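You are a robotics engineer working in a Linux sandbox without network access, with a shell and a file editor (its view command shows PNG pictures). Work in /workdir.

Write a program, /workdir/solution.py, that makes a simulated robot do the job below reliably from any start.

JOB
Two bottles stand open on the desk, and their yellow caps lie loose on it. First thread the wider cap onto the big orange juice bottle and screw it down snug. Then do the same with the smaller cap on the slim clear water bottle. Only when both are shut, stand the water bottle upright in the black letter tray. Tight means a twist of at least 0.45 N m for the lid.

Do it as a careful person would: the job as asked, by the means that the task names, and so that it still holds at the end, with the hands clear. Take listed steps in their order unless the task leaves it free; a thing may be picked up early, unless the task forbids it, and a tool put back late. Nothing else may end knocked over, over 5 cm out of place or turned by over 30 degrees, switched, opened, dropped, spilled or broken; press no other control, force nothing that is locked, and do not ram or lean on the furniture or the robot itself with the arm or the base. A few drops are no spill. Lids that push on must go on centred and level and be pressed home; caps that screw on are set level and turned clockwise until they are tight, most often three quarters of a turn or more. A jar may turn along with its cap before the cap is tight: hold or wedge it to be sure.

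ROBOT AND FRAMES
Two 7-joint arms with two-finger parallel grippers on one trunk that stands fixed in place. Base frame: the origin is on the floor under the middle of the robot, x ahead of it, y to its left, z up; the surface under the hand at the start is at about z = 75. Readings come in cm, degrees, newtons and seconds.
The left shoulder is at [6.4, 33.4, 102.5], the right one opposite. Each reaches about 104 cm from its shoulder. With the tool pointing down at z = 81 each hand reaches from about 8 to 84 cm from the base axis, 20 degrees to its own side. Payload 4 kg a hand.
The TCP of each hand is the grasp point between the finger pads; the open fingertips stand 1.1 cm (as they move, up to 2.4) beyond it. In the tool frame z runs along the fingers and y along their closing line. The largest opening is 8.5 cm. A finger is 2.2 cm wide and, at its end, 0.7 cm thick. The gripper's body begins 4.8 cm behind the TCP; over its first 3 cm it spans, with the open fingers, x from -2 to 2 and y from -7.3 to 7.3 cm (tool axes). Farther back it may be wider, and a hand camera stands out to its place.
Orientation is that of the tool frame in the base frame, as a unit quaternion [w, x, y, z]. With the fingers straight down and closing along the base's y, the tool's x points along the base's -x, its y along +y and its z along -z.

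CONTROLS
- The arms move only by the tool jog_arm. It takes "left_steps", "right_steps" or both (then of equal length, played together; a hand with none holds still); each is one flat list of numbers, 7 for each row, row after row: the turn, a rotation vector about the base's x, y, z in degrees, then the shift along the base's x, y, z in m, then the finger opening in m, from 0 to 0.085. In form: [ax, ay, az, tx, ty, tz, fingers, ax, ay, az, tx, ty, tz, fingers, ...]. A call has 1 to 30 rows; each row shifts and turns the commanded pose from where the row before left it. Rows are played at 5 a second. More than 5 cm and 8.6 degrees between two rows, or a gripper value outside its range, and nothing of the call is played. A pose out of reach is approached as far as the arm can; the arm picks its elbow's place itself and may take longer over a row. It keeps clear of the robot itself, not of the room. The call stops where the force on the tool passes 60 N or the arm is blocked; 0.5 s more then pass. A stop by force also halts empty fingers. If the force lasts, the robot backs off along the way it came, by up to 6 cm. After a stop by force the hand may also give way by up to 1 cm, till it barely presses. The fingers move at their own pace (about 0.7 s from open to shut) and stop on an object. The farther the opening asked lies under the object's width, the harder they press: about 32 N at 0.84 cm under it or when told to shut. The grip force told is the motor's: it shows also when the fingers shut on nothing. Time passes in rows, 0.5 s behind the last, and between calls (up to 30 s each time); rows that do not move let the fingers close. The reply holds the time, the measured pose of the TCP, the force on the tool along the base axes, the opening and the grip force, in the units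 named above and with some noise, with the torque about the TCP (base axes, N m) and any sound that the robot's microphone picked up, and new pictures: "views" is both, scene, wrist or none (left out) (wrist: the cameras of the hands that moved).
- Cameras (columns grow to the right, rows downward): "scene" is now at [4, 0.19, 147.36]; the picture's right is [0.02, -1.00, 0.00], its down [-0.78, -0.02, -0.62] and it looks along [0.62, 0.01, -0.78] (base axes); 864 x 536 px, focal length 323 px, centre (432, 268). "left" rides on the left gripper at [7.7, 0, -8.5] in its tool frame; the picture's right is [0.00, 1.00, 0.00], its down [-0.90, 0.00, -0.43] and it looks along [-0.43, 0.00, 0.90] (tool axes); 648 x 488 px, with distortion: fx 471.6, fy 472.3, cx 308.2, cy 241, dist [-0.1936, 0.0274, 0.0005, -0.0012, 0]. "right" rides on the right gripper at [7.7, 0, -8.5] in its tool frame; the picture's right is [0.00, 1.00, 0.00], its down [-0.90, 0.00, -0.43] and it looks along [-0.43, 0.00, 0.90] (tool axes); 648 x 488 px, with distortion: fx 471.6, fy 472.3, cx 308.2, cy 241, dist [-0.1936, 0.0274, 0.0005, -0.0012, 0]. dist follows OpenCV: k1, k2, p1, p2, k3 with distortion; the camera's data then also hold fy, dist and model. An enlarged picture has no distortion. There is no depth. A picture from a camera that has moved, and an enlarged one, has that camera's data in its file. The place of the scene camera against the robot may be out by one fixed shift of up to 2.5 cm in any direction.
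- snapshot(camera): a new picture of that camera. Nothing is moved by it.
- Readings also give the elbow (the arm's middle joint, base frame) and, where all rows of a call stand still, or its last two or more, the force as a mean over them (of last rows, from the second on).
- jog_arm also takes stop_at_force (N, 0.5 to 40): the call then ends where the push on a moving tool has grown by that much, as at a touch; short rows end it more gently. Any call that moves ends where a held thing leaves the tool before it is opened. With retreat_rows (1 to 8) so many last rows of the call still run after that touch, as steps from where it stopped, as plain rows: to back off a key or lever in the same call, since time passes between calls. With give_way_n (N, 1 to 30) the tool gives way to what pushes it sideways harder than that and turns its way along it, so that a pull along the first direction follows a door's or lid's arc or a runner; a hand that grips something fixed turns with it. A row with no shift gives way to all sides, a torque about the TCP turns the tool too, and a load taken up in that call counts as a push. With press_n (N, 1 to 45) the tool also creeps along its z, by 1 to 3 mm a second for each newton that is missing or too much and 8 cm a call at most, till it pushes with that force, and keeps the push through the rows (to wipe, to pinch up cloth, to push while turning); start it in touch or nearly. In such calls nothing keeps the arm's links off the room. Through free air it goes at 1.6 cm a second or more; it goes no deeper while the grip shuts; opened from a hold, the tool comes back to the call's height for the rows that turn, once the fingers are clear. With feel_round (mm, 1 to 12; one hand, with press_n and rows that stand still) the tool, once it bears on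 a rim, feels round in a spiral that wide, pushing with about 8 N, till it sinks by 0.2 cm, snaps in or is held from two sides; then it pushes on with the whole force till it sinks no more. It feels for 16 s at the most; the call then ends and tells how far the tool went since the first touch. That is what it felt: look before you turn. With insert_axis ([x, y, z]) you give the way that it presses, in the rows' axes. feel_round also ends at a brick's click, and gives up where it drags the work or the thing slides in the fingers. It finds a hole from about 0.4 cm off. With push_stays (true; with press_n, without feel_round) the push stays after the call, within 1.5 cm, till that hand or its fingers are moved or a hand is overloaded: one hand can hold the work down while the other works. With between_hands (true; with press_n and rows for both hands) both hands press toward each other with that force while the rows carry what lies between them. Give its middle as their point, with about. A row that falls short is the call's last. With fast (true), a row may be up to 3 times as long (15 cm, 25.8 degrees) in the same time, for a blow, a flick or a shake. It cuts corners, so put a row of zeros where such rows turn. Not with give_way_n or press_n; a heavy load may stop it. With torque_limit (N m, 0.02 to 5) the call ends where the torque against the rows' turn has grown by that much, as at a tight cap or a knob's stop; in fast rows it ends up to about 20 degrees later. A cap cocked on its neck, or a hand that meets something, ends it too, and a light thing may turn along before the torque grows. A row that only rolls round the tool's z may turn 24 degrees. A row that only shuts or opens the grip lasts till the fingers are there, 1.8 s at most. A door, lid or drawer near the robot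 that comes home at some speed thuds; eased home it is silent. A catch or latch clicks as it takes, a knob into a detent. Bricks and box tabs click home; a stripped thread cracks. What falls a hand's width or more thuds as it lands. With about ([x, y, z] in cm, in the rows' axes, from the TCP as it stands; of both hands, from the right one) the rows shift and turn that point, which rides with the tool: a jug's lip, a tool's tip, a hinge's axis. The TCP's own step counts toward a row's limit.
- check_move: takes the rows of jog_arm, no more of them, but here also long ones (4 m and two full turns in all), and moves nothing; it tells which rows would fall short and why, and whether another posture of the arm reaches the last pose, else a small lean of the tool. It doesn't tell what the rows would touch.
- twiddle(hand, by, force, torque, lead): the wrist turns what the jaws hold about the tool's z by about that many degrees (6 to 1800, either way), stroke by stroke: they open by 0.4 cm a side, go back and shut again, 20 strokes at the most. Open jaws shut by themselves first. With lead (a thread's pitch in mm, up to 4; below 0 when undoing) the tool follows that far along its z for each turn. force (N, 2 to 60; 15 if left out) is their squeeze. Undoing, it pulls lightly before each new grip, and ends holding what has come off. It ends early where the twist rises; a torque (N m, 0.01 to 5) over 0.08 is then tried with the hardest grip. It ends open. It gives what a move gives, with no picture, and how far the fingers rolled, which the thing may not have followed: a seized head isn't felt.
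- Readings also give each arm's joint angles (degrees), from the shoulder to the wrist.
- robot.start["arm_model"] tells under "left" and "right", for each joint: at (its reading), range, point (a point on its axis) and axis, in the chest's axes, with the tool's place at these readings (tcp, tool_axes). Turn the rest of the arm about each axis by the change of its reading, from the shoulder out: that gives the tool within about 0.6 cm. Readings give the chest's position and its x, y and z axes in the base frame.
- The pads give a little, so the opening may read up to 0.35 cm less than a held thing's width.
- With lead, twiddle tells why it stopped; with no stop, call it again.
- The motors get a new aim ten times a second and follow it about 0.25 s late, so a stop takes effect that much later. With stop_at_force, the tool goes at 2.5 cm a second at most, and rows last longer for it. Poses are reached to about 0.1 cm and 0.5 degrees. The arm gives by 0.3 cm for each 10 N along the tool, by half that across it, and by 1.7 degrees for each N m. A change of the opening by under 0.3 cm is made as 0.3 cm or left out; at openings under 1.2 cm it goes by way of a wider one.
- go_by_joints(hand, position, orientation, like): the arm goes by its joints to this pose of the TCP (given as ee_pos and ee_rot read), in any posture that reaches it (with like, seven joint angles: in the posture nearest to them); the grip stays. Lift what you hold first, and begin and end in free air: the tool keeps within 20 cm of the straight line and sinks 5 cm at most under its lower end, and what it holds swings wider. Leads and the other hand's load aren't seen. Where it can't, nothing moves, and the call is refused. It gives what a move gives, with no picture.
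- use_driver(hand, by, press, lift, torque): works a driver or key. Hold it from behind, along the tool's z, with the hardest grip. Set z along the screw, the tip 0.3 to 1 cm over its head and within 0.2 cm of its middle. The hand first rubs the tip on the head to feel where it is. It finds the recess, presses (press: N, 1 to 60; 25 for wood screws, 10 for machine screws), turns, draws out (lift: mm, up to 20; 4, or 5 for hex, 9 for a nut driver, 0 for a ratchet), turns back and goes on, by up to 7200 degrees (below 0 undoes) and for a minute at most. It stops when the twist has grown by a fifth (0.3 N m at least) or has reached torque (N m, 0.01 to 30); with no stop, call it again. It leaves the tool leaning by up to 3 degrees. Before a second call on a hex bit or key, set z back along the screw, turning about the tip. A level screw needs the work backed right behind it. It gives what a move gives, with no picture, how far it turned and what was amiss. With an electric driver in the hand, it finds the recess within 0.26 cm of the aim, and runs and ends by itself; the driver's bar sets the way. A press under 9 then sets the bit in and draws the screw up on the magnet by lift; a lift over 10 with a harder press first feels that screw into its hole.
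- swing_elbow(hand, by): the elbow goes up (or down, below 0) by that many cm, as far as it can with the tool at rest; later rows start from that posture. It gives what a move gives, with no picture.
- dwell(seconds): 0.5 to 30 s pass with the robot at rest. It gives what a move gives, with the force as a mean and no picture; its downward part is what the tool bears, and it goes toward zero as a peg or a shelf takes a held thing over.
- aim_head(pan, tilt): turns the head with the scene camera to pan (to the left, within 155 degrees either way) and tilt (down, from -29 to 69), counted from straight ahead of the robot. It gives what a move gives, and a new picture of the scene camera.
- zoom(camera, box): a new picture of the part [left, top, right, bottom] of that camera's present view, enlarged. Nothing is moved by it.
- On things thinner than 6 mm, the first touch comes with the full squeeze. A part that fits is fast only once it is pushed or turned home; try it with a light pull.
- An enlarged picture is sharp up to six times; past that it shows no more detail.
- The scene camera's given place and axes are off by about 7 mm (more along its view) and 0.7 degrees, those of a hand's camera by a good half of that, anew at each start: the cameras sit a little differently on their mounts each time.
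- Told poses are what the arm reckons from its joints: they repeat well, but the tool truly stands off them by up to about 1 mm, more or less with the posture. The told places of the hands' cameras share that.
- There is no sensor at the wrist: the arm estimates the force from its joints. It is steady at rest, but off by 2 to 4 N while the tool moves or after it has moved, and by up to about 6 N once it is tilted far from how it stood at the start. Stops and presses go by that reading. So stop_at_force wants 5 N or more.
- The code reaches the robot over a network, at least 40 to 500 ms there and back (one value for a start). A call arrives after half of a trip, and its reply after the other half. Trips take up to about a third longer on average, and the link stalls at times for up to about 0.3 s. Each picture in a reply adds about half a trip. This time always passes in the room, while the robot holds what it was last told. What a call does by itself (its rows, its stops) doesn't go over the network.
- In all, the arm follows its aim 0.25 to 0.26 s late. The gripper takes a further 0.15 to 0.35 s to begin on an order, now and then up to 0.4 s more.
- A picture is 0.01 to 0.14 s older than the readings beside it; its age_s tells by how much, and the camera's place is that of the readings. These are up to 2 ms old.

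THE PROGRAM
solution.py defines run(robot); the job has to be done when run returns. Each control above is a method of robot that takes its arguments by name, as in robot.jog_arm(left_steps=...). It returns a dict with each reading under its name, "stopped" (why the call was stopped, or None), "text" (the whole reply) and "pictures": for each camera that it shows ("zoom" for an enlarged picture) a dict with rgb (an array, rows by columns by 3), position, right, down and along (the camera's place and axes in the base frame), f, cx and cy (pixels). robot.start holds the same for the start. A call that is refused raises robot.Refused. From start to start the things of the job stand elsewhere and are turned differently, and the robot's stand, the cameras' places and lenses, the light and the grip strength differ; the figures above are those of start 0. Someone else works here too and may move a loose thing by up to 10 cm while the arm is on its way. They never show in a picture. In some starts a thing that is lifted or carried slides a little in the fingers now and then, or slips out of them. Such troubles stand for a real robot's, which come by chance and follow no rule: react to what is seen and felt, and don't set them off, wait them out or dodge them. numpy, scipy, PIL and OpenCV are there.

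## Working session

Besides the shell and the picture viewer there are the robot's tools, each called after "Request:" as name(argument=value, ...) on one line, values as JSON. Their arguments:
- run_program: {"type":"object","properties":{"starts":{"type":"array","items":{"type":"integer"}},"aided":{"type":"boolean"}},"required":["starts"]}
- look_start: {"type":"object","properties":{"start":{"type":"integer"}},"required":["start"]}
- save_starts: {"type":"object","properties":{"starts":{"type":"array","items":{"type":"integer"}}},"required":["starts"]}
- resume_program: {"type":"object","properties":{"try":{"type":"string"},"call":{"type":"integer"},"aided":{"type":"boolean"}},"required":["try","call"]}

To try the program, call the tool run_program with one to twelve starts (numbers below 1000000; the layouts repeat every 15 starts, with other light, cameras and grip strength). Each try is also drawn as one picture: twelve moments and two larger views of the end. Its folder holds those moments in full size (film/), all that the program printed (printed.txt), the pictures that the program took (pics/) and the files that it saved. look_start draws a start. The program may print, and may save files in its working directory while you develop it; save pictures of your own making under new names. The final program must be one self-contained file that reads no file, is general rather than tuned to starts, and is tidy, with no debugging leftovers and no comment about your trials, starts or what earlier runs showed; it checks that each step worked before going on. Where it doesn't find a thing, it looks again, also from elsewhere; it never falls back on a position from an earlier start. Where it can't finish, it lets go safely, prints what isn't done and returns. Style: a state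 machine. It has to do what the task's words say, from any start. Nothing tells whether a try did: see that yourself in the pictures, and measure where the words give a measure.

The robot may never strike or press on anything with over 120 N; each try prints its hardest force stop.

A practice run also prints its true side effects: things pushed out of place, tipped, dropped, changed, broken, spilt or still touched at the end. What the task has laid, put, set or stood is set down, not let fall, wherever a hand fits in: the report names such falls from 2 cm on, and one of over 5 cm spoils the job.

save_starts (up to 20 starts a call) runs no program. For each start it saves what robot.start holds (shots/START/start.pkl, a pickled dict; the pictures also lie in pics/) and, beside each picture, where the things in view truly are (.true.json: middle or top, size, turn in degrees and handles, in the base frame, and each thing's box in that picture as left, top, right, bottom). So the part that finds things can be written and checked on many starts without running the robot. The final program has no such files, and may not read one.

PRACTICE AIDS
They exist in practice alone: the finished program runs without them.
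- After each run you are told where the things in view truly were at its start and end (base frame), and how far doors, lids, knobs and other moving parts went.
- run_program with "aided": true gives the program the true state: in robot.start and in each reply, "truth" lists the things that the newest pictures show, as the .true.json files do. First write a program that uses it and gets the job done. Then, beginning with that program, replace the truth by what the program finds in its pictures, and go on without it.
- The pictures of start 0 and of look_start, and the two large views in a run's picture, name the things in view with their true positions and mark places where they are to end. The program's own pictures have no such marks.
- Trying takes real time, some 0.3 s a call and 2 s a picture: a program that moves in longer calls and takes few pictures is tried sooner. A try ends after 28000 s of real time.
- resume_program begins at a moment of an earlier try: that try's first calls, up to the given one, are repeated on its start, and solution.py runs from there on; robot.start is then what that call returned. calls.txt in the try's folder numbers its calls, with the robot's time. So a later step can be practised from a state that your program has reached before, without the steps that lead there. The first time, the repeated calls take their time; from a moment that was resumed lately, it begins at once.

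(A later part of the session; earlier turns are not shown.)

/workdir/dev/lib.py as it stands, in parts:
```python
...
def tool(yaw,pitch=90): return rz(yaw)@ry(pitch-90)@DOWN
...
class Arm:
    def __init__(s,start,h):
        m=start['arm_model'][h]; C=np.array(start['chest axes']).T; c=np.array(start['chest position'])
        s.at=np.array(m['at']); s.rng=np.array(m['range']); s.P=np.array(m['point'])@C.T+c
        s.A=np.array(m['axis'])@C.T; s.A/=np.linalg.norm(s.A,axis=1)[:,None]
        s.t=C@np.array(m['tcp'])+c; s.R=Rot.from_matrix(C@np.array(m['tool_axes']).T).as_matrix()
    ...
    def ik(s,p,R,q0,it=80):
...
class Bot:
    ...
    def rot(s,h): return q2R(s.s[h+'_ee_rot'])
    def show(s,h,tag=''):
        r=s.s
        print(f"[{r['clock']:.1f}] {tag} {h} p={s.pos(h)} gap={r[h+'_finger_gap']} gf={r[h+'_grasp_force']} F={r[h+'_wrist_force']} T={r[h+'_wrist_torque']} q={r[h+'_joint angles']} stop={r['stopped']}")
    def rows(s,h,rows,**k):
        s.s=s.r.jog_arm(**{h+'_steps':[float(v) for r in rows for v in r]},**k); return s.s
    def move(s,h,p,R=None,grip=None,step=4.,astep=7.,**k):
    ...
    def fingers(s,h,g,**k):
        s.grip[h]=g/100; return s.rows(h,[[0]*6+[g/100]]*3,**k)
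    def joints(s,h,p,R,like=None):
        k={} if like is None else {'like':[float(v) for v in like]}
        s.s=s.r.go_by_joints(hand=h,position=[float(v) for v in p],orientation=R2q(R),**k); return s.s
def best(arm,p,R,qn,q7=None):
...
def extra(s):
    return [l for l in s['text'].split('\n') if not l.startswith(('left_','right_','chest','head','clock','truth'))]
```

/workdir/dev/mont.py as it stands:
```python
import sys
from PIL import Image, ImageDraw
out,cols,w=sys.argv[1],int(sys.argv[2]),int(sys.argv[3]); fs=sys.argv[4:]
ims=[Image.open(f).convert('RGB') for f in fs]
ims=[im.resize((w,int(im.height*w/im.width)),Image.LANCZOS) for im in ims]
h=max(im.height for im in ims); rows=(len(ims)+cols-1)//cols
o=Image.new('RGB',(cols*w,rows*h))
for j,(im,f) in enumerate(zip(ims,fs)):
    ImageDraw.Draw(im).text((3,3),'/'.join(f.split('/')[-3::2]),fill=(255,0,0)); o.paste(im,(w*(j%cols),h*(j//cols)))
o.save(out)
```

```bash
cd /workdir; cut -c1-260 runs/003_start0/printed.txt | grep -v 'joints allow' | head -32; ls runs/003_start0/pics/*.png; python3 dev/mont.py pics/a.png 3 560 $(ls runs/003_start0/pics/*.png | grep -v 000_)
```

```text
[ -1.74   7.73   0.15  97.44  -0.01  74.82 161.86]
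[16.5]  right p=[ 42.02 -34.04 104.99] gap=8.51 gf=0.1 F=[-1.4, -1.0, -0.7] T=[0.16, -0.35, 0.0] q=[-0.4, 7.8, 1.6, 97.4, -0.2, 74.9, 161.9] stop=None
[21.4]  right p=[ 42.07 -34.01  77.43] gap=6.0 gf=0.0 F=[0.4, 0.3, 1.9] T=[-0.28, -0.1, 0.05] q=[-4.4, 34.4, -3.5, 122.5, 5.0, 23.3, 156.6] stop=None
[24.4]  right p=[ 42.05 -34.01  77.45] gap=4.05 gf=31.2 F=[0.5, 0.4, 2.0] T=[-0.28, -0.08, 0.04] q=[-4.4, 34.3, -3.5, 122.5, 5.0, 23.3, 156.6] stop=None
[27.1]  right p=[ 41.96 -34.02 110.06] gap=4.05 gf=31.7 F=[0.0, 1.1, 0.9] T=[-0.37, -0.16, 0.0] q=[-9.6, 6.8, -9.0, 89.3, 1.1, 84.0, 160.4] stop=None
[ 53.17  65.8   -4.49  60.01 100.66  24.05  69.01]
[ 47.79  52.93 -20.48  47.85  67.13  37.51 117.9 ]
[34.2]  left p=[ 65.6  -32.76 107.95] gap=8.51 gf=0.1 F=[-0.9, 2.3, 0.3] T=[0.1, 0.06, -0.07] q=[48.3, 52.7, -19.0, 48.1, 65.9, 37.0, 118.2] stop=None
[35.5]  left p=[ 65.67 -32.79  97.09] gap=8.51 gf=0.1 F=[-0.4, -0.9, -0.3] T=[0.48, -0.08, 0.22] q=[52.2, 57.1, -6.9, 57.4, 77.1, 26.0, 96.1] stop=None
[40.7]  left p=[ 65.69 -32.77  85.44] gap=8.51 gf=0.0 F=[-0.4, -1.3, -2.0] T=[0.32, -0.18, 0.38] q=[56.6, 66.0, 3.9, 60.5, 98.7, 19.7, 64.2] stop=None
[44.0]  left p=[ 65.67 -32.77  85.46] gap=8.11 gf=31.9 F=[-0.7, -1.6, -1.9] T=[0.4, -0.24, 0.41] q=[56.7, 66.0, 3.9, 60.5, 98.6, 19.7, 64.3] stop=None
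[47.0]  right p=[ 65.93 -33.18 105.99] gap=4.05 gf=31.5 F=[0.8, 0.5, -0.4] T=[-0.27, -0.01, -0.04] q=[-11.7, 47.2, -38.2, 38.7, 27.3, 99.9, 148.4] stop=None
[48.8]  right p=[ 66.19 -32.85  98.91] gap=4.05 gf=32.0 F=[-0.8, -0.6, 1.4] T=[-0.02, -0.24, 0.04] q=[-14.2, 48.1, -38.0, 51.4, 27.4, 87.6, 145.3] stop=None
[52.0]  right p=[ 66.11 -32.98  97.4 ] gap=4.05 gf=32.0 F=[0.6, 0.8, 0.2] T=[-0.26, -0.02, -0.02] q=[-14.9, 48.4, -37.9, 53.9, 27.5, 85.1, 144.9] stop=stopped in row 13 (right hand): the force on the tool changed by as much as was asked; the commanded pose now
[54.5] press right p=[ 66.11 -32.98  97.4 ] gap=4.05 gf=31.5 F=[-1.0, 0.2, 8.3] T=[-0.2, 0.1, -0.01] q=[-14.9, 48.3, -37.9, 54.0, 27.5, 84.9, 144.8] stop=None
[56.2] turn 0 right p=[ 66.12 -32.98  97.36] gap=4.05 gf=31.6 F=[-2.2, 0.4, 7.7] T=[-0.24, -0.19, 0.08] q=[-12.7, 47.0, -31.5, 54.3, 22.7, 83.7, 117.4] stop=None
[56.2]  left p=[ 65.68 -32.77  85.46] gap=8.11 gf=32.2 F=[-1.1, -1.1, -1.6] T=[0.53, 0.0, 0.34] q=[56.6, 66.0, 3.9, 60.5, 98.8, 19.6, 64.1] stop=None
[57.8] turn 1 right p=[ 66.13 -32.99  97.33] gap=4.05 gf=31.2 F=[-3.3, -2.4, 7.6] T=[0.16, -0.3, 0.02] q=[-10.3, 45.9, -25.0, 54.4, 17.9, 82.8, 90.2] stop=None
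[57.8]  left p=[ 65.68 -32.77  85.46] gap=8.11 gf=31.6 F=[-0.2, -2.2, -1.5] T=[0.19, -0.24, 0.3] q=[56.6, 66.0, 3.9, 60.5, 98.7, 19.6, 64.3] stop=None
[59.3] turn 2 right p=[ 66.14 -32.98  97.3 ] gap=4.05 gf=31.8 F=[-2.3, 0.2, 8.0] T=[-0.12, -0.21, 0.05] q=[-7.7, 45.0, -18.3, 54.5, 13.1, 82.1, 62.6] stop=None
[59.3]  left p=[ 65.69 -32.77  85.46] gap=8.11 gf=32.4 F=[-0.8, -1.3, -1.6] T=[0.45, -0.25, 0.38] q=[56.6, 66.0, 3.9, 60.5, 98.8, 19.6, 64.2] stop=None
[60.9] turn 3 right p=[ 66.14 -32.99  97.28] gap=4.05 gf=31.3 F=[-1.9, -0.7, 5.8] T=[-0.01, -0.26, 0.19] q=[-5.0, 44.3, -11.7, 54.7, 8.3, 81.6, 35.6] stop=None
[60.9]  left p=[ 65.69 -32.77  85.46] gap=8.11 gf=32.1 F=[0.0, -1.8, -1.6] T=[0.22, -0.24, 0.34] q=[56.6, 66.0, 3.9, 60.5, 98.7, 19.6, 64.3] stop=None
[62.5] turn 4 right p=[ 66.13 -32.99  97.24] gap=4.05 gf=31.7 F=[-1.9, -0.3, 9.4] T=[-0.06, -0.07, 0.09] q=[-2.2, 43.8, -5.0, 55.0, 3.5, 81.2, 8.0] stop=None
[62.5]  left p=[ 65.68 -32.77  85.46] gap=8.11 gf=31.6 F=[0.1, -2.1, -1.6] T=[0.17, -0.22, 0.32] q=[56.6, 66.0, 3.9, 60.5, 98.8, 19.6, 64.2] stop=None
[64.0] turn 5 right p=[ 66.11 -33.    97.2 ] gap=4.05 gf=32.0 F=[-1.7, -0.7, 8.6] T=[0.07, -0.07, 0.2] q=[0.6, 43.5, 1.7, 55.3, -1.1, 81.1, -19.2] stop=None
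[64.0]  left p=[ 65.68 -32.78  85.46] gap=8.11 gf=32.0 F=[-0.7, -1.5, -1.6] T=[0.43, -0.14, 0.34] q=[56.6, 66.0, 3.9, 60.5, 98.7, 19.6, 64.3] stop=None
[65.7] turn 6 right p=[ 66.11 -33.    97.17] gap=4.05 gf=31.5 F=[-1.4, 0.1, 7.3] T=[-0.23, 0.0, 0.18] q=[3.5, 43.5, 8.4, 55.5, -5.8, 81.2, -46.6] stop=None
[65.7]  left p=[ 65.68 -32.77  85.46] gap=8.11 gf=32.1 F=[-0.1, -2.6, -1.4] T=[0.21, -0.13, 0.36] q=[56.6, 66.0, 3.9, 60.5, 98.8, 19.6, 64.3] stop=None
[67.3] turn 7 right p=[ 66.14 -32.99  97.16] gap=4.05 gf=31.8 F=[-0.7, 0.0, 6.1] T=[0.04, 0.09, -0.03] q=[6.3, 43.8, 15.0, 55.6, -10.4, 81.6, -73.8] stop=None
[67.3]  left p=[ 65.69 -32.77  85.46] gap=8.11 gf=31.9 F=[-1.9, -0.9, -0.7] T=[0.57, -0.06, 0.34] q=[56.6, 66.0, 3.9, 60.5, 98.8, 19.6, 64.2] stop=None
[68.8] turn 8 right p=[ 66.12 -32.99  97.15] gap=4.05 gf=32.0 F=[-0.1, 0.9, -0.2] T=[-0.06, 0.12, -0.29] q=[7.9, 44.0, 18.8, 55.7, -13.1, 82.0, -89.5] stop=stopped in row 4 (right hand): the torque grew by the amount asked; the commanded pose is now the measur
runs/003_start0/pics/000_left.png
runs/003_start0/pics/000_right.png
runs/003_start0/pics/000_scene.png
runs/003_start0/pics/003_right.png
runs/003_start0/pics/004_right.png
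runs/003_start0/pics/008_right.png
runs/003_start0/pics/009_right.png
runs/003_start0/pics/013_left.png
runs/003_start0/pics/018_left.png
runs/003_start0/pics/019_right.png
runs/003_start0/pics/019_scene.png
runs/003_start0/pics/020_right.png
runs/003_start0/pics/022_right.png
runs/003_start0/pics/035_right.png
```

View /workdir/pics/a.png

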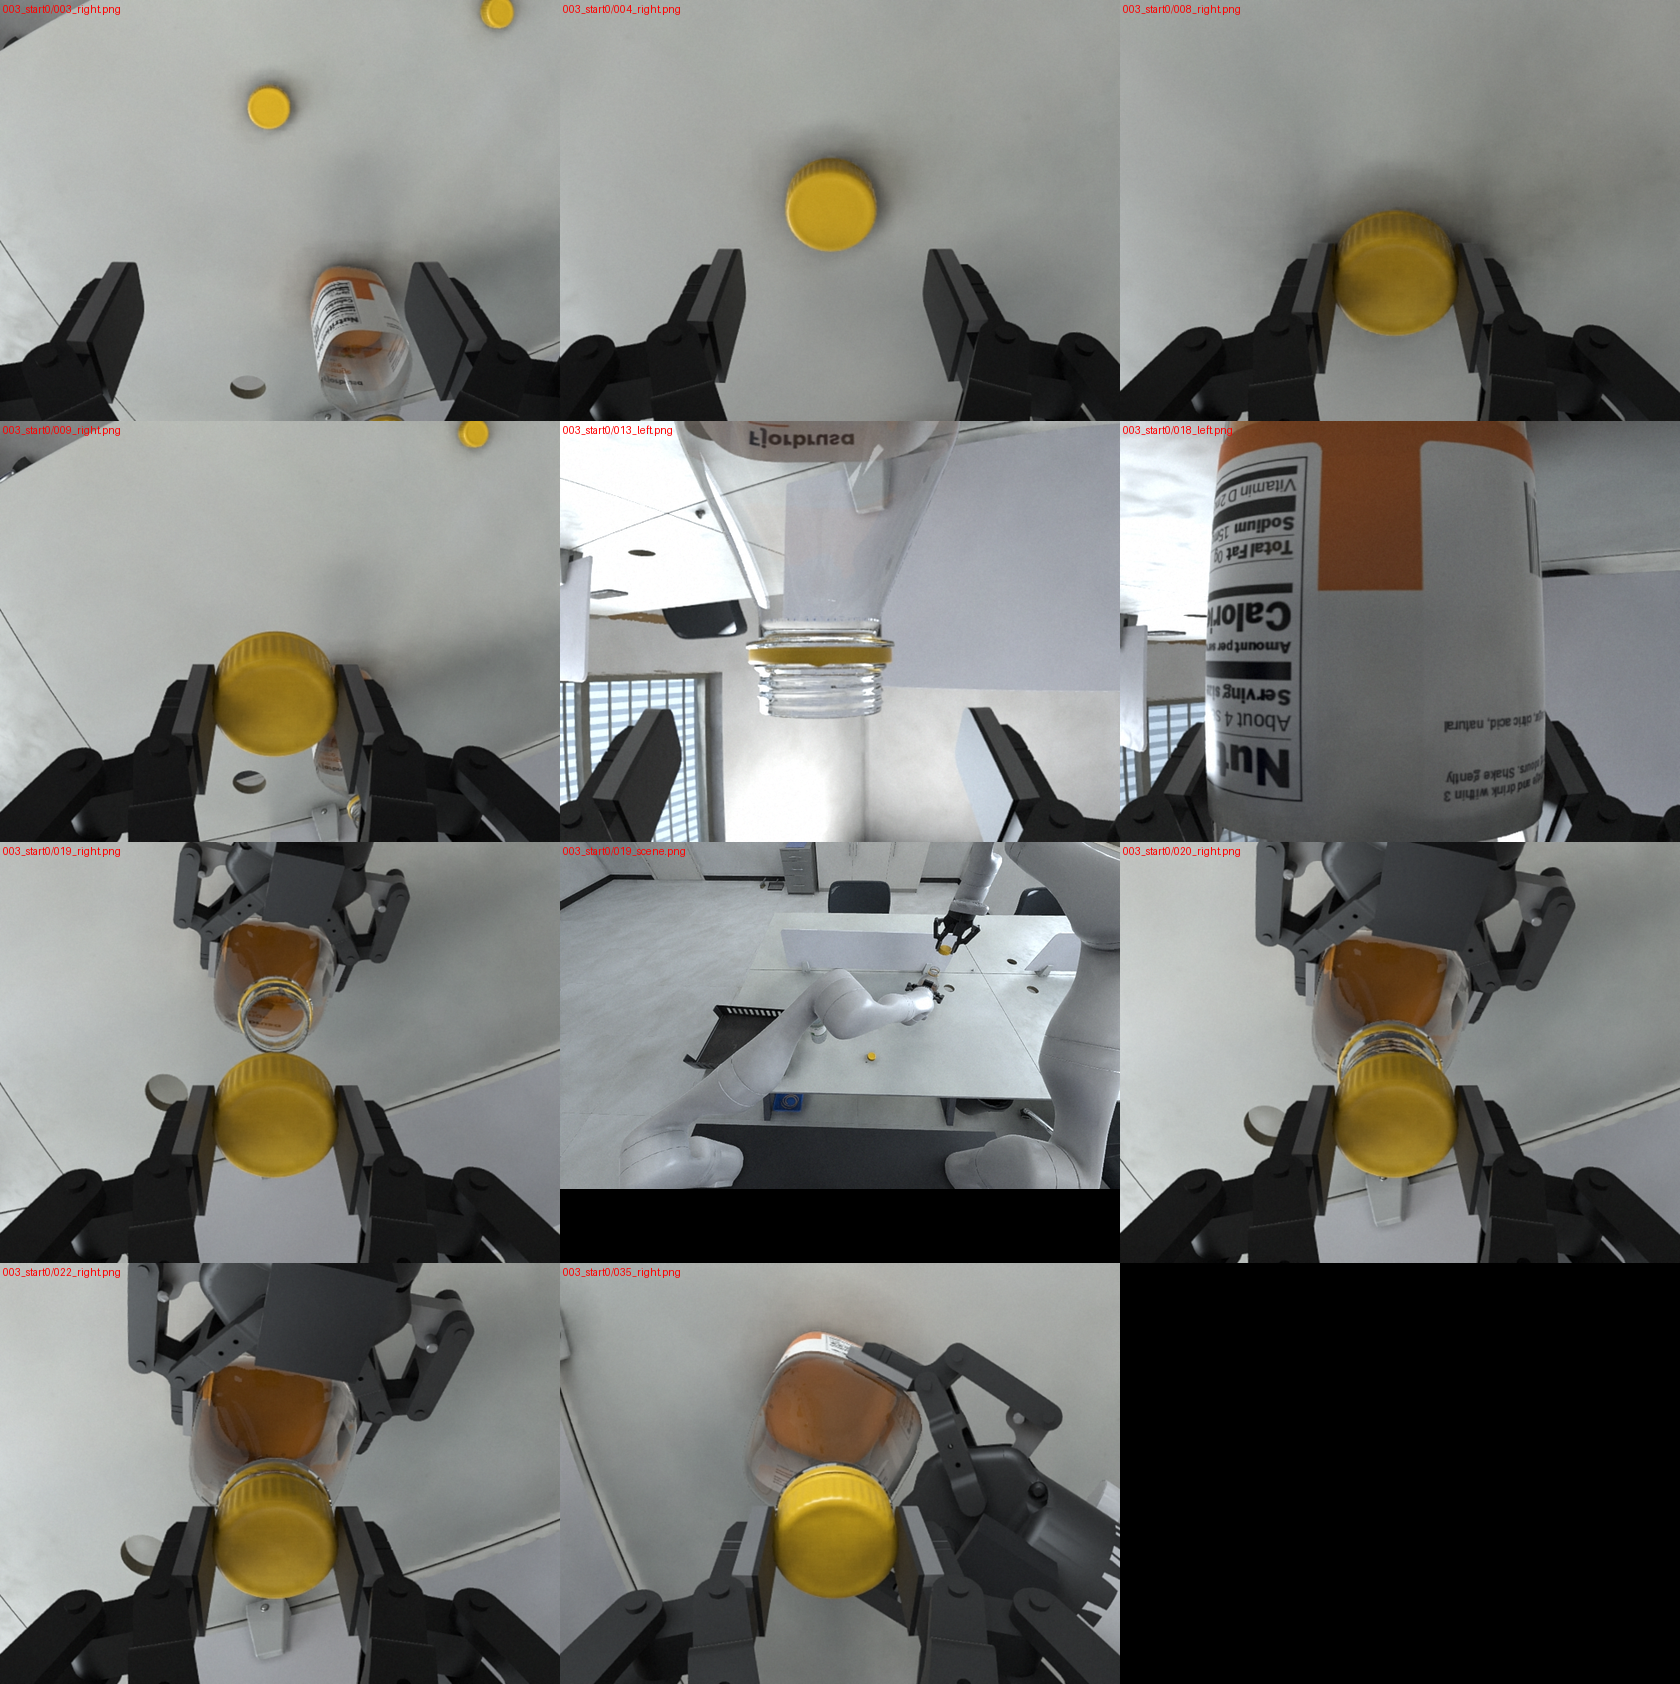

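```bash
cd /workdir; tail -5 runs/003_start0/calls.txt; cat > solution.py <<'EOF'
import sys,os; sys.path.insert(0,'/workdir/dev')
from lib import *
def yaw(b,h):
    R=b.rot(h); return math.degrees(math.atan2(R[1,1],R[0,1]))
def run(robot):
    b=Bot(robot); b.grip={'left':0,'right':0}
    print(yaw(b,'right'))
    for k in range(40):
        b.rows('right',[[0,0,-1.,0,0,0,0]]*2+[[0]*7]*3,views='wrist' if k%5==4 else 'none'); s=b.s
        t=[(t['yaw'],t['centre']) for t in s.get('truth',[]) if t['name'] in('orange juice bottle','lid') and t['centre'][2]>80] if k%5==4 else ''
        print(2*k+2,round(yaw(b,'right'),2),s['right_ee_pos'][2],'Fz',s['right_wrist_force'][2],'Tz',s['right_wrist_torque'][2],'L',s['left_wrist_torque'][2],s['right_finger_gap'],s['right_grasp_force'],t,extra(s)[1:])
EOF
```

```text
23 64.0 s jog_arm
24 65.7 s jog_arm
25 67.3 s jog_arm
26 68.8 s jog_arm
27 68.8 s snapshot
```

Request:
resume_program(try="003_start0", call=25, aided=true)

```text
start 0: the program ran to its end; ended at 131 s after 40 calls; force stops 0; side effects: juice is still touched; juice/cap is still touched; picture: runs/004_start0/film.png
truly, at the start (base frame, cm): orange juice bottle middle [66.1, -33.0, 85.4], turned 60.0 degrees; water bottle middle [48.2, 10.4, 85.6], turned 63.0 degrees; letter tray top [45.2, 36.9, 75.4], turned 176.0 degrees; lid middle [42.0, -34.0, 75.7], turned 90.0 degrees; lid middle [40.0, -10.0, 75.6], turned 90.0 degrees
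truly, at the end (base frame, cm): orange juice bottle middle [66.1, -33.1, 85.4], turned 59.0 degrees; water bottle middle [48.2, 10.4, 85.6], turned 63.0 degrees; letter tray top [45.2, 36.9, 75.4], turned 176.0 degrees; lid middle [66.0, -33.1, 95.4], turned 177.0 degrees; lid middle [40.0, -10.0, 75.6], turned 90.0 degrees
 0.09 L 0.22 4.05 31.9  []
6 -175.54 97.12 Fz 8.2 Tz 0.17 L 0.18 4.05 31.3  []
8 -177.41 97.11 Fz 6.4 Tz 0.2 L 0.14 4.05 31.6  []
10 -179.19 97.11 Fz 6.6 Tz 0.29 L 0.05 4.05 31.4 [(60.0, [66.1, -33.0, 85.4]), (-159.0, [66.1, -33.0, 95.4])] []
12 178.7 97.11 Fz 6.1 Tz 0.34 L -0.12 4.05 31.6  []
14 176.76 97.11 Fz 7.6 Tz 0.6 L -0.1 4.05 31.5  []
16 175.06 97.11 Fz 4.9 Tz 0.6 L -0.22 4.05 32.0  []
18 172.78 97.12 Fz 6.4 Tz 0.59 L -0.27 4.05 31.8  []
20 170.99 97.13 Fz 7.5 Tz 0.67 L -0.35 4.05 31.5 [(60.0, [66.2, -33.0, 85.4]), (-169.0, [66.2, -33.0, 95.4])] []
22 169.29 97.12 Fz 6.2 Tz 0.7 L -0.47 4.05 31.3  []
24 167.41 97.12 Fz 6.0 Tz 0.61 L -0.51 4.05 31.8  []
26 165.3 97.12 Fz 6.3 Tz 0.79 L -0.59 4.05 32.3  []
28 163.49 97.11 Fz 7.0 Tz 0.65 L -0.64 4.05 31.5  []
30 161.61 97.11 Fz 7.5 Tz 0.82 L -0.61 4.05 32.1 [(59.0, [66.2, -33.1, 85.4]), (-178.0, [66.2, -33.1, 95.4])] []
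32 159.32 97.11 Fz 8.0 Tz 0.86 L -0.61 4.05 31.3  []
34 157.57 97.11 Fz 6.5 Tz 0.85 L -0.69 4.05 31.3  []
36 155.92 97.1 Fz 7.2 Tz 0.97 L -0.8 4.05 32.0  []
38 153.76 97.09 Fz 6.1 Tz 0.99 L -0.75 4.05 31.7  []
40 151.85 97.09 Fz 5.3 Tz 0.99 L -0.75 4.05 32.0 [(59.0, [66.1, -33.1, 85.4]), (178.0, [66.1, -33.1, 95.4])] []
42 149.75 97.08 Fz 6.5 Tz 0.98 L -0.76 4.05 31.8  []
44 148.15 97.07 Fz 4.2 Tz 0.87 L -0.68 4.05 32.4  []
46 145.69 97.08 Fz 4.8 Tz 0.84 L -0.73 4.05 31.6  []
48 143.59 97.08 Fz 5.6 Tz 0.93 L -0.6 4.05 31.3  []
50 141.59 97.08 Fz 4.9 Tz 0.86 L -0.59 4.05 31.5 [(59.0, [66.1, -33.1, 85.4]), (178.0, [66.1, -33.1, 95.4])] []
52 139.69 97.08 Fz 4.3 Tz 0.97 L -0.63 4.05 31.4  []
54 138.16 97.07 Fz 5.7 Tz 1.14 L -0.82 4.05 30.9  []
56 136.01 97.06 Fz 5.0 Tz 1.15 L -0.91 4.01 31.5  []
58 134.16 97.06 Fz 4.9 Tz 1.23 L -1.0 4.01 31.1  []
60 132.3 97.06 Fz 5.7 Tz 1.2 L -0.96 4.05 31.2 [(58.0, [66.1, -33.2, 85.4]), (177.0, [66.1, -33.2, 95.4])] []
62 130.24 97.05 Fz 3.9 Tz 1.08 L -0.93 4.05 31.6  []
64 128.07 97.05 Fz 4.1 Tz 1.19 L -0.93 4.05 31.9  []
66 125.89 97.04 Fz 4.6 Tz 1.13 L -0.92 4.05 32.0  []
68 123.97 97.03 Fz 5.6 Tz 0.93 L -0.85 4.05 32.1  []
70 122.05 97.03 Fz 4.0 Tz 0.8 L -0.87 4.05 31.7 [(59.0, [66.1, -33.1, 85.4]), (178.0, [66.0, -33.1, 95.4])] []
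72 119.66 97.02 Fz 5.4 Tz 0.85 L -0.63 4.05 31.4  []
74 117.66 97.02 Fz 3.8 Tz 0.83 L -0.54 4.01 31.0  []
76 115.65 97.02 Fz 3.0 Tz 0.79 L -0.57 4.01 30.2  []
78 114.01 97.01 Fz 3.4 Tz 1.08 L -0.72 4.01 30.4  []
80 112.15 97.01 Fz 4.7 Tz 1.11 L -0.88 4.01 30.4 [(59.0, [66.1, -33.1, 85.4]), (177.0, [66.0, -33.1, 95.4])] []
```

```bash
cd /workdir; cat > solution.py <<'EOF'
import sys,os; sys.path.insert(0,'/workdir/dev')
from lib import *
def tr(robot,cam='right'):
    return [(t['name'][:5],t['centre'],t['yaw'],t['tilt']) for t in robot.snapshot(camera=cam)['truth'] if 'centre' in t and t['centre'][2]>80]
def mv(b,h,p,R,**k):
    b.move(h,p,R,**k); b.rows(h,[[0]*6+[b.grip[h]]]*2)
def run(robot):
    b=Bot(robot)
    L=Arm(robot.start,'left'); Ra=Arm(robot.start,'right')
    # right camera sees the left gripper from the side and from the front
    R=tool(90,25); p=np.array([38,-22,128.]); b.joints('right',p,R,best(Ra,p,R,np.array(b.s['right_joint angles'])))
    mv(b,'left',[38,14,113],tool(0)); s=robot.zoom(camera='right',box=[108,60,508,420]); print('A',s['left_ee_pos'],s['left_ee_rot'])
    b.fingers('left',4.1); mv(b,'left',[38,14,113],tool(-90)); s=robot.zoom(camera='right',box=[108,60,508,420]); print('B',s['left_ee_pos'],s['left_ee_rot']); b.fingers('left',8.5)
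    mv(b,'left',[35,45,115],tool(0))
    c=np.array([48.2,10.4,0]); cap=np.array([40.,-10,0])
    p=np.array([48.2,-12,108.]); mv(b,'right',p,R); mv(b,'right',[48.2,-12,92],R); robot.zoom(camera='right',box=[158,60,458,420]);mv(b,'right',p+[0,0,8],R)
    R=tool(0); q=Ra.ik(cap+[0,0,110],R,np.array([30,20,0,90,0,70,140.])); b.joints('right',cap+[0,0,110],R,q); b.show('right')
    mv(b,'right',cap+[0,0,83],R,grip=5.5); mv(b,'right',cap+[0,0,77.5],R,stop_at_force=8)
    b.fingers('right',0); b.fingers('right',0); b.show('right')
    mv(b,'right',cap+[0,0,110],R)
    RL=tool(-90,30); d=np.array([0,-1,0.]); p=c-d*0.3+[0,0,110]
    q=best(L,c+[0,0,86],RL,np.array(b.s['left_joint angles'])); q=L.ik(p,RL,q); print(q)
    b.joints('left',p,RL,q); mv(b,'left',c-d*0.3+[0,0,100],RL,views='wrist'); mv(b,'left',c-d*0.3+[0,0,85],RL,stop_at_force=8); b.show('left')
    b.fingers('left',0); b.fingers('left',0,views='wrist'); b.show('left')
    mv(b,'right',c+[0,0,101],R)
    for off in (0.5,0.35,0.25,0.15,0):
        mv(b,'right',c+[off,0,100],R); b.move('right',c+[off,0,96],R,stop_at_force=7,step=0.25); b.rows('right',[[0]*7]*6,press_n=8); b.show('right',f'off {off}'); print(tr(robot))
        if off: mv(b,'right',c+[off,0,100],R)
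    for k in range(11):
        b.rows('right',[[0,0,-6,0,0,0,0]]*5,press_n=8,torque_limit=0.35); s=b.s; print(k,s['right_ee_pos'],s['right_wrist_force'],s['right_wrist_torque'][2],s['left_wrist_torque'][2],s['right_joint angles'][6],s['stopped'])
        if b.s['stopped']: break
    for k in range(20):
        b.rows('right',[[0,0,-1.5,0,0,0,0]]*2+[[0]*7]*3); s=b.s
        print(3*k+3,s['right_ee_pos'][2],'Tz',s['right_wrist_torque'][2],'L',s['left_wrist_torque'][2],s['right_finger_gap'],tr(robot) if k%4==3 else '',extra(s)[1:])
    b.fingers('right',4.5); b.show('right')
EOF
```

```text
(no output)
```

Request:
run_program(starts=[0], aided=true)

```text
start 0: the program crashed; ended at 6 s after 4 calls; force stops 0; side effects: none; picture: runs/005_start0/film.png
truly, at the start (base frame, cm): orange juice bottle middle [66.1, -33.0, 85.4], turned 60.0 degrees; water bottle middle [48.2, 10.4, 85.6], turned 63.0 degrees; letter tray top [45.2, 36.9, 75.4], turned 176.0 degrees; lid middle [42.0, -34.0, 75.7], turned 90.0 degrees; lid middle [40.0, -10.0, 75.6], turned 90.0 degrees
truly, at the end (base frame, cm): orange juice bottle middle [66.1, -33.0, 85.4], turned 60.0 degrees; water bottle middle [48.2, 10.4, 85.6], turned 63.0 degrees; letter tray top [45.2, 36.9, 75.4], turned 176.0 degrees; letter tray middle [45.2, 36.9, 78.2], turned 176.0 degrees; lid middle [40.0, -10.0, 75.6], turned 90.0 degrees
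Traceback (most recent call last):
  File "solution.py", line 12, in run
    mv(b,'left',[38,14,113],tool(0)); s=robot.zoom(camera='right',box=[108,60,508,420]); print('A',s['left_ee_pos'],s['left_ee_rot'])
                                                                                                   ~^^^^^^^^^^^^^^^
KeyError: 'left_ee_pos'
```

```bash
cd /workdir; sed -i "s/s=robot.zoom(camera='right',box=\[108,60,508,420\]);/s=robot.zoom(camera='right',box=[108,60,508,420]); print(s.keys()); s=b.s;/" solution.py
```

```text
(no output)
```

Request:
run_program(starts=[0], aided=true)

```text
start 0: the program ran to its end; ended at 171 s after 104 calls; force stops 0; side effects: water broken; water is still touched; picture: runs/006_start0/film.png
truly, at the start (base frame, cm): orange juice bottle middle [66.1, -33.0, 85.4], turned 60.0 degrees; water bottle middle [48.2, 10.4, 85.6], turned 63.0 degrees; letter tray top [45.2, 36.9, 75.4], turned 176.0 degrees; lid middle [42.0, -34.0, 75.7], turned 90.0 degrees; lid middle [40.0, -10.0, 75.6], turned 90.0 degrees
truly, at the end (base frame, cm): orange juice bottle middle [66.1, -33.0, 85.4], turned 60.0 degrees; water bottle middle [48.3, 10.7, 85.7], turned 47.0 degrees; letter tray top [45.2, 36.9, 75.4], turned 176.0 degrees; lid middle [48.3, 10.6, 96.0], turned 165.0 degrees; letter tray middle [45.2, 36.9, 78.2], turned 176.0 degrees
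truly, parts that move: clamp jaw slides from 0 (shut) to 32 (open) mm: -0 at the start, -0 to -0 on the way, -0 at the end
31.4] stop=None
[('orang', [66.1, -33.0, 85.4], 60.0, 0), ('water', [48.3, 10.4, 85.7], 63.0, 0), ('lid', [48.3, 10.4, 96.3], 91.0, 0)]
[122.1] off 0 right p=[48.26 10.39 98.13] gap=3.15 gf=31.7 F=[1.3, 0.7, 6.8] T=[-0.37, 0.19, 0.01] q=[42.2, 44.5, -8.7, 52.3, 6.3, 83.4, 131.1] stop=None
[('orang', [66.1, -33.0, 85.4], 60.0, 0), ('water', [48.3, 10.4, 85.7], 63.0, 0), ('lid', [48.3, 10.4, 96.3], 91.0, 0)]
0 [48.25, 10.4, 98.11] [-1.3, -2.3, 7.6] -0.01 0.43 103.3 None
1 [48.23, 10.39, 98.08] [1.2, -0.6, 6.6] 0.12 0.4 75.7 None
2 [48.24, 10.4, 98.03] [-0.1, -0.4, 6.9] 0.01 0.48 47.8 None
3 [48.2, 10.4, 98.0] [-1.0, 0.9, 8.2] 0.16 0.22 20.1 None
4 [48.23, 10.44, 97.95] [-0.4, -1.5, 7.5] -0.12 0.11 -7.4 None
5 [48.27, 10.47, 97.92] [0.3, -1.8, 8.2] 0.06 0.17 -35.2 None
6 [48.35, 10.41, 97.87] [0.9, -0.6, 8.3] 0.04 0.3 -63.1 None
7 [48.34, 10.41, 97.84] [0.4, -1.2, 8.2] 0.01 0.25 -91.0 None
8 [48.36, 10.33, 97.83] [-0.5, 0.1, 0.9] -0.16 0.46 -109.9 stopped in row 4 (right hand): the torque grew by the amount asked; the commanded pose is now the measured one
3 97.84 Tz 0.38 L -0.09 3.15  []
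6 97.84 Tz 0.5 L -0.06 3.15  []
9 97.84 Tz 0.33 L -0.09 3.15  []
12 97.84 Tz 0.48 L -0.11 3.15 [('orang', [66.1, -33.0, 85.4], 60.0, 0), ('water', [48.3, 10.4, 85.7], 62.0, 1), ('lid', [48.4, 10.4, 96.0], -180.0, 1)] []
15 97.85 Tz 0.61 L -0.28 3.15  []
18 97.84 Tz 0.63 L -0.29 3.12  []
21 97.84 Tz 0.55 L -0.23 3.12  []
24 97.84 Tz 0.72 L -0.33 3.12 [('orang', [66.1, -33.0, 85.4], 60.0, 0), ('water', [48.3, 10.4, 85.7], 61.0, 0), ('lid', [48.3, 10.4, 96.0], 178.0, 0)] []
27 97.84 Tz 0.72 L -0.32 3.12  []
30 97.84 Tz 0.56 L -0.2 3.12  []
33 97.85 Tz 0.62 L -0.15 3.12  []
36 97.85 Tz 0.51 L -0.07 3.12 [('orang', [66.1, -33.0, 85.4], 60.0, 0), ('water', [48.3, 10.5, 85.7], 51.0, 1), ('lid', [48.3, 10.3, 96.0], 168.0, 1)] []
39 97.85 Tz 0.17 L 0.01 3.12  []
42 97.86 Tz 0.45 L -0.47 3.12  []
45 97.85 Tz 0.77 L -0.72 3.12  []
48 97.85 Tz 0.75 L -0.59 3.15 [('orang', [66.1, -33.0, 85.4], 60.0, 0), ('water', [48.3, 10.6, 85.7], 46.0, 1), ('lid', [48.4, 10.5, 96.0], 163.0, 1)] []
51 97.85 Tz 0.76 L -0.51 3.15  []
54 97.85 Tz 0.84 L -0.5 3.15  []
57 97.84 Tz 0.89 L -0.54 3.15  []
60 97.84 Tz 0.72 L -0.52 3.15 [('orang', [66.1, -33.0, 85.4], 60.0, 0), ('water', [48.3, 10.7, 85.7], 46.0, 1), ('lid', [48.4, 10.6, 96.0], 163.0, 1)] []
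[171.4]  right p=[48.36 10.37 97.85] gap=4.56 gf=0.2 F=[-1.3, -0.3, -2.7] T=[-0.01, -0.33, -0.01] q=[65.3, 49.8, 51.3, 53.8, -36.1, 89.7, -166.1] stop=None
```

```bash
cd /workdir; cut -c1-200 runs/006_start0/printed.txt | head -18; ls runs/006_start0/pics/*.png | head -12; cat > dev/grid.py <<'EOF'
import sys,json,cv2; sys.path.insert(0,'/workdir/dev')
from lib import *
import glob
fs=sorted(glob.glob('runs/006_start0/pics/*zoom.png')); out=[]
for f,o,rng in zip(fs,[(38,14,113),(38,14,113),(48.2,10.4,75)],[(-12,12,-3,20),(-12,12,-3,20),(-6,6,0,22)]):
    c=json.load(open(f[:-3]+'json')); im=cv2.imread(f); S=32
    u,v=np.meshgrid(np.arange(rng[0],rng[1],1/S),np.arange(rng[3],rng[2],-1/S))
    P=np.stack([u+o[0],0*u+o[1],v+o[2]],-1)-c['position']; z=P@c['along']
    w=cv2.remap(im,(c['f']*(P@c['right'])/z+c['cx']).astype('f4'),(c['f']*(P@c['down'])/z+c['cy']).astype('f4'),1)
    w=np.clip(255*(w/255.)**0.6,0,255).astype('u1')
    for a in range(rng[0],rng[1],2): cv2.line(w,((a-rng[0])*S,0),((a-rng[0])*S,2000),(0,0,255),1); cv2.putText(w,str(a),((a-rng[0])*S+2,12),0,.45,(255,0,0))
    for a in range(0,rng[3],2): cv2.line(w,(0,(rng[3]-a)*S),(2000,(rng[3]-a)*S),(0,0,255),1); cv2.putText(w,str(a),(2,(rng[3]-a)*S-2),0,.45,(255,0,0))
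    out.append(cv2.copyMakeBorder(w,0,23*S-w.shape[0],0,0,0)); print(c['position'])
cv2.imwrite('pics/a.png',np.hstack(out))
EOF
python3 dev/grid.py
```

```text
dict_keys(['stopped', 'text', '1.26 times; it has an f, cx and cy of its own', 'truth', 'pictures'])
A [37.97, 14.01, 113.01] [0.001, -0.001, 1.0, 0.0]
dict_keys(['stopped', 'text', '1.26 times; it has an f, cx and cy of its own', 'truth', 'pictures'])
B [37.86, 13.99, 112.9] [0.0, 0.667, 0.745, 0.003]
[42.9]  right p=[ 39.99  -9.98 110.04] gap=8.51 gf=0.1 F=[-0.5, 1.3, -1.1] T=[-0.3, -0.27, 0.04] q=[30.4, 13.4, -4.7, 81.2, 1.2, 85.3, 145.0] stop=None
[52.7]  right p=[39.98 -9.99 77.47] gap=3.15 gf=31.5 F=[-1.4, -1.2, 1.4] T=[0.05, -0.39, -0.04] q=[31.5, 37.7, -3.2, 112.9, 3.7, 29.5, 142.5] stop=None
[ -8.46  21.68  -3.11  99.3  -60.25  78.84 -60.58]
[77.6]  left p=[48.22 10.75 84.98] gap=8.51 gf=0.1 F=[-1.4, 0.1, 1.6] T=[0.38, -0.01, 0.24] q=[-9.8, 49.4, -5.1, 110.8, -71.0, 60.7, -23.5] stop=None
[81.1]  left p=[48.25 10.81 85.13] gap=4.96 gf=25.5 F=[-0.4, 1.9, 4.9] T=[0.48, 0.21, 0.06] q=[-9.9, 49.2, -5.1, 110.8, -70.8, 60.8, -23.8] stop=None
[90.0] off 0.5 right p=[48.73 10.43 98.79] gap=3.15 gf=31.7 F=[0.1, -0.2, 7.4] T=[0.04, 0.11, 0.04] q=[42.6, 44.9, -6.9, 50.2, 4.9, 85.0, 132.2] stop=None
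[('orang', [66.1, -33.0, 85.4], 60.0, 0), ('water', [48.2, 10.3, 85.7], 63.0, 0), ('lid', [48.8, 10.4, 97.0], 90.0, 0)]
[97.6] off 0.35 right p=[48.55 10.43 98.8 ] gap=3.15 gf=31.5 F=[0.0, -1.3, 6.8] T=[-0.18, -0.02, -0.02] q=[42.5, 44.7, -7.3, 50.6, 5.2, 84.8, 131.9] stop=None
[('orang', [66.1, -33.0, 85.4], 60.0, 0), ('water', [48.2, 10.3, 85.7], 63.0, 0), ('lid', [48.6, 10.4, 97.0], 90.0, 0)]
[105.4] off 0.25 right p=[48.51 10.45 98.77] gap=3.15 gf=31.9 F=[-1.4, -0.7, 8.7] T=[-0.24, -0.12, -0.01] q=[42.5, 44.8, -7.7, 50.5, 5.6, 85.0, 131.7] stop=None
[('orang', [66.1, -33.0, 85.4], 60.0, 0), ('water', [48.2, 10.3, 85.7], 63.0, 0), ('lid', [48.5, 10.5, 96.9], 90.0, 0)]
[113.7] off 0.15 right p=[48.29 10.38 98.16] gap=3.15 gf=31.6 F=[-1.6, -1.6, 8.0] T=[-0.08, -0.02, 0.1] q=[42.3, 44.5, -8.2, 52.3, 5.9, 83.4, 131.4] stop=None
[('orang', [66.1, -33.0, 85.4], 60.0, 0), ('water', [48.3, 10.4, 85.7], 63.0, 0), ('lid', [48.3, 10.4, 96.3], 91.0, 0)]
[122.1] off 0 right p=[48.26 10.39 98.13] gap=3.15 gf=31.7 F=[1.3, 0.7, 6.8] T=[-0.37, 0.19, 0.01] q=[42.2, 44.5, -8.7, 52.3, 6.3, 83.4, 131.1] stop=None
runs/006_start0/pics/000_left.png
runs/006_start0/pics/000_right.png
runs/006_start0/pics/000_scene.png
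runs/006_start0/pics/005_zoom.png
runs/006_start0/pics/010_zoom.png
runs/006_start0/pics/020_zoom.png
runs/006_start0/pics/038_left.png
runs/006_start0/pics/044_left.png
runs/006_start0/pics/053_right.png
runs/006_start0/pics/061_right.png
runs/006_start0/pics/070_right.png
runs/006_start0/pics/078_right.png
[37.92, -33.02, 124.65]
[37.92, -33.02, 124.65]
[48.19, -23.02, 88.64]
```

View /workdir/pics/a.png

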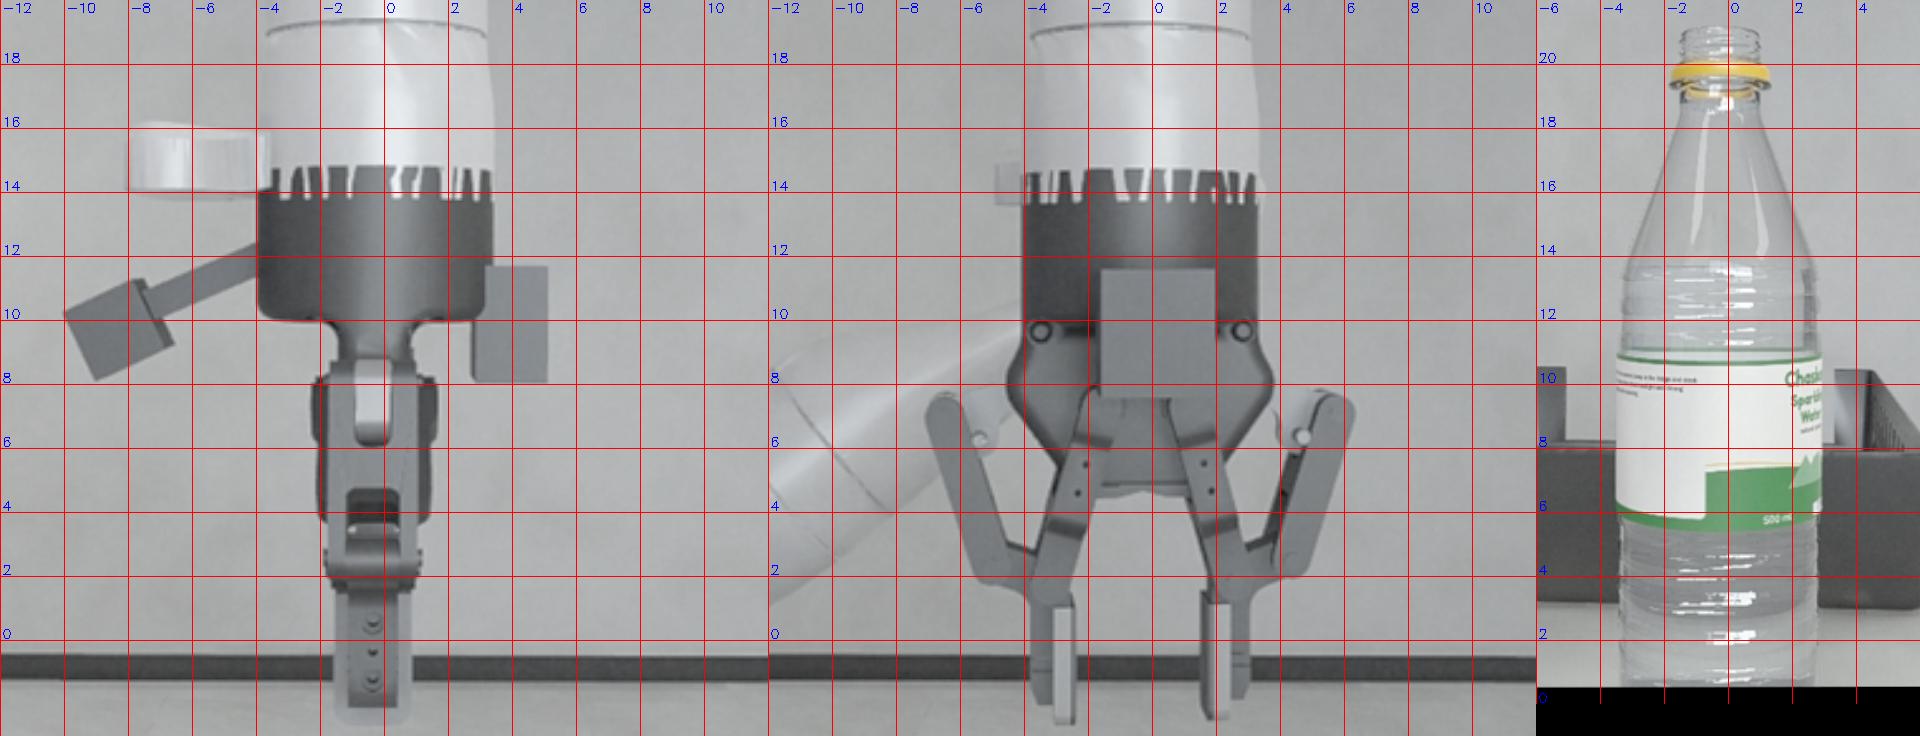

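```bash
cd /workdir; sed -n 28,38p runs/006_start0/calls.txt; cat > solution.py <<'EOF'
import sys,os; sys.path.insert(0,'/workdir/dev')
from lib import *
def run(robot):
    b=Bot(robot); b.grip={'left':.085,'right':0}; b.show('left')
    for g in (6.8,6.5,6.2,5.9,5.6):
        b.fingers('left',g); b.fingers('left',g); s=b.s; print(g,s['left_finger_gap'],s['left_grasp_force'],extra(s))
    b.fingers('left',8.5)
    print(robot.snapshot(camera='left')['truth'])
EOF
```

```text
28 67.7 s go_by_joints
29 69.0 s jog_arm
30 70.0 s jog_arm
31 76.6 s jog_arm
32 77.6 s jog_arm
33 80.0 s jog_arm
34 81.1 s jog_arm
35 83.1 s jog_arm
36 84.1 s jog_arm
37 85.1 s jog_arm
38 86.1 s jog_arm
```

Request:
resume_program(try="006_start0", call=32, aided=true)

```text
start 0: the program ran to its end; ended at 92 s after 12 calls; force stops 0; side effects: water/cap is still touched; picture: runs/007_start0/film.png
truly, at the start (base frame, cm): orange juice bottle middle [66.1, -33.0, 85.4], turned 60.0 degrees; water bottle middle [48.2, 10.4, 85.6], turned 63.0 degrees; letter tray top [45.2, 36.9, 75.4], turned 176.0 degrees; lid middle [42.0, -34.0, 75.7], turned 90.0 degrees; lid middle [40.0, -10.0, 75.6], turned 90.0 degrees
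truly, at the end (base frame, cm): orange juice bottle middle [66.1, -33.0, 85.4], turned 60.0 degrees; water bottle middle [48.2, 10.4, 85.6], turned 63.0 degrees; letter tray top [45.2, 36.9, 75.4], turned 176.0 degrees; lid middle [40.0, -10.0, 108.1], turned 90.0 degrees; letter tray middle [45.2, 36.9, 78.2], turned 176.0 degrees; lid middle [42.0, -34.0, 75.7], turned 90.0 degrees
[77.6]  left p=[48.2  10.74 84.99] gap=8.51 gf=0.1 F=[-1.4, 0.1, 1.6] T=[0.38, -0.01, 0.24] q=[-9.8, 49.4, -5.1, 110.8, -71.0, 60.7, -23.5] stop=None
6.8 6.84 0.0 ["left joints allow a turn about the tool's z of: [320.0, -150.0]"]
6.5 6.52 0.1 ["left joints allow a turn about the tool's z of: [320.0, -150.0]"]
6.2 6.29 0.6 ["left joints allow a turn about the tool's z of: [320.0, -150.0]"]
5.9 6.04 5.4 ["left joints allow a turn about the tool's z of: [320.0, -150.0]"]
5.6 5.87 9.9 ["left joints allow a turn about the tool's z of: [320.0, -150.0]"]
[{'name': 'orange juice bottle', 'centre': [66.1, -33.0, 85.4], 'size': [8.2, 8.2, 20.8], 'yaw': 60.0, 'tilt': 0, 'foot_top_z': [75.0, 95.8]}, {'name': 'water bottle', 'centre': [48.2, 10.4, 85.6], 'size': [6.4, 6.4, 21.3], 'yaw': 63.0, 'tilt': 0, 'foot_top_z': [75.0, 96.3]}, {'name': 'letter tray', 'top': [45.2, 36.9, 75.4], 'size': [24.0, 33.0], 'yaw': 176.0}, {'name': 'lid', 'centre': [40.0, -10.0, 108.1], 'size': [3.2, 3.2, 1.3], 'yaw': 90.0, 'tilt': 0, 'foot_top_z': [107.5, 108.8]}, {'name': 'letter tray', 'centre': [45.2, 36.9, 78.2], 'size': [25.5, 34.5, 6.5], 'yaw': 176.0, 'tilt': 0, 'foot_top_z': [75.0, 81.5]}, {'name': 'lid', 'centre': [42.0, -34.0, 75.7], 'size': [4.1, 4.1, 1.5], 'yaw': 90.0, 'tilt': 0, 'foot_top_z': [75.0, 76.5]}]
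```

```bash
cd /workdir; cat > solution.py <<'EOF'
import sys,os; sys.path.insert(0,'/workdir/dev')
from lib import *
def run(robot):
    b=Bot(robot); b.grip={'left':.085,'right':0}
    for g in (5.9,5.6,5.3,5.0):
        b.fingers('left',g); b.fingers('left',g); s=b.s; print(g,s['left_finger_gap'],s['left_grasp_force'],extra(s)[1:])
    b.fingers('left',8.5)
    for z,gs in ((89,(6,5.6,5.3,5.0)),(91,(5,4.6,4.3,4.0)),(93,(3.7,3.3,3.0,2.7)),(94.3,(3.2,2.8,2.5,2.2)),(95.3,(3.2,2.8,2.5,2.2))):
        b.move('left',[48.2,10.7,z],tool(-90,30))
        for g in gs:
            b.fingers('left',g); b.fingers('left',g); s=b.s; print(z,g,s['left_finger_gap'],s['left_grasp_force'],extra(s)[1:])
            if s['left_grasp_force']>14: break
        b.fingers('left',8.5)
EOF
```

```text
(no output)
```

Request:
resume_program(try="006_start0", call=32, aided=true)

```text
start 0: the program ran to its end; ended at 149 s after 51 calls; force stops 0; side effects: water/cap is still touched; picture: runs/008_start0/film.png
truly, at the start (base frame, cm): orange juice bottle middle [66.1, -33.0, 85.4], turned 60.0 degrees; water bottle middle [48.2, 10.4, 85.6], turned 63.0 degrees; letter tray top [45.2, 36.9, 75.4], turned 176.0 degrees; lid middle [42.0, -34.0, 75.7], turned 90.0 degrees; lid middle [40.0, -10.0, 75.6], turned 90.0 degrees
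truly, at the end (base frame, cm): orange juice bottle middle [66.1, -33.0, 85.4], turned 60.0 degrees; water bottle middle [48.2, 10.4, 85.6], turned 63.0 degrees; letter tray top [45.2, 36.9, 75.4], turned 176.0 degrees; lid middle [40.0, -10.0, 108.2], turned 90.0 degrees; letter tray middle [45.2, 36.9, 78.2], turned 176.0 degrees; lid middle [42.0, -34.0, 75.7], turned 90.0 degrees
5.9 6.08 4.5 []
5.6 5.87 9.2 []
5.3 5.76 15.1 []
5.0 5.57 18.5 []
89 6 6.08 1.7 []
89 5.6 5.83 7.2 []
89 5.3 5.64 12.6 []
89 5.0 5.6 16.6 []
91 5 5.17 3.8 []
91 4.6 4.92 11.2 []
91 4.3 4.81 17.7 []
93 3.7 3.95 8.9 []
93 3.3 3.95 18.7 []
94.3 3.2 3.25 0.0 []
94.3 2.8 3.08 9.4 []
94.3 2.5 3.08 18.8 []
95.3 3.2 3.15 0.1 []
95.3 2.8 2.75 0.1 []
95.3 2.5 2.64 4.5 []
95.3 2.2 2.64 15.0 []
```

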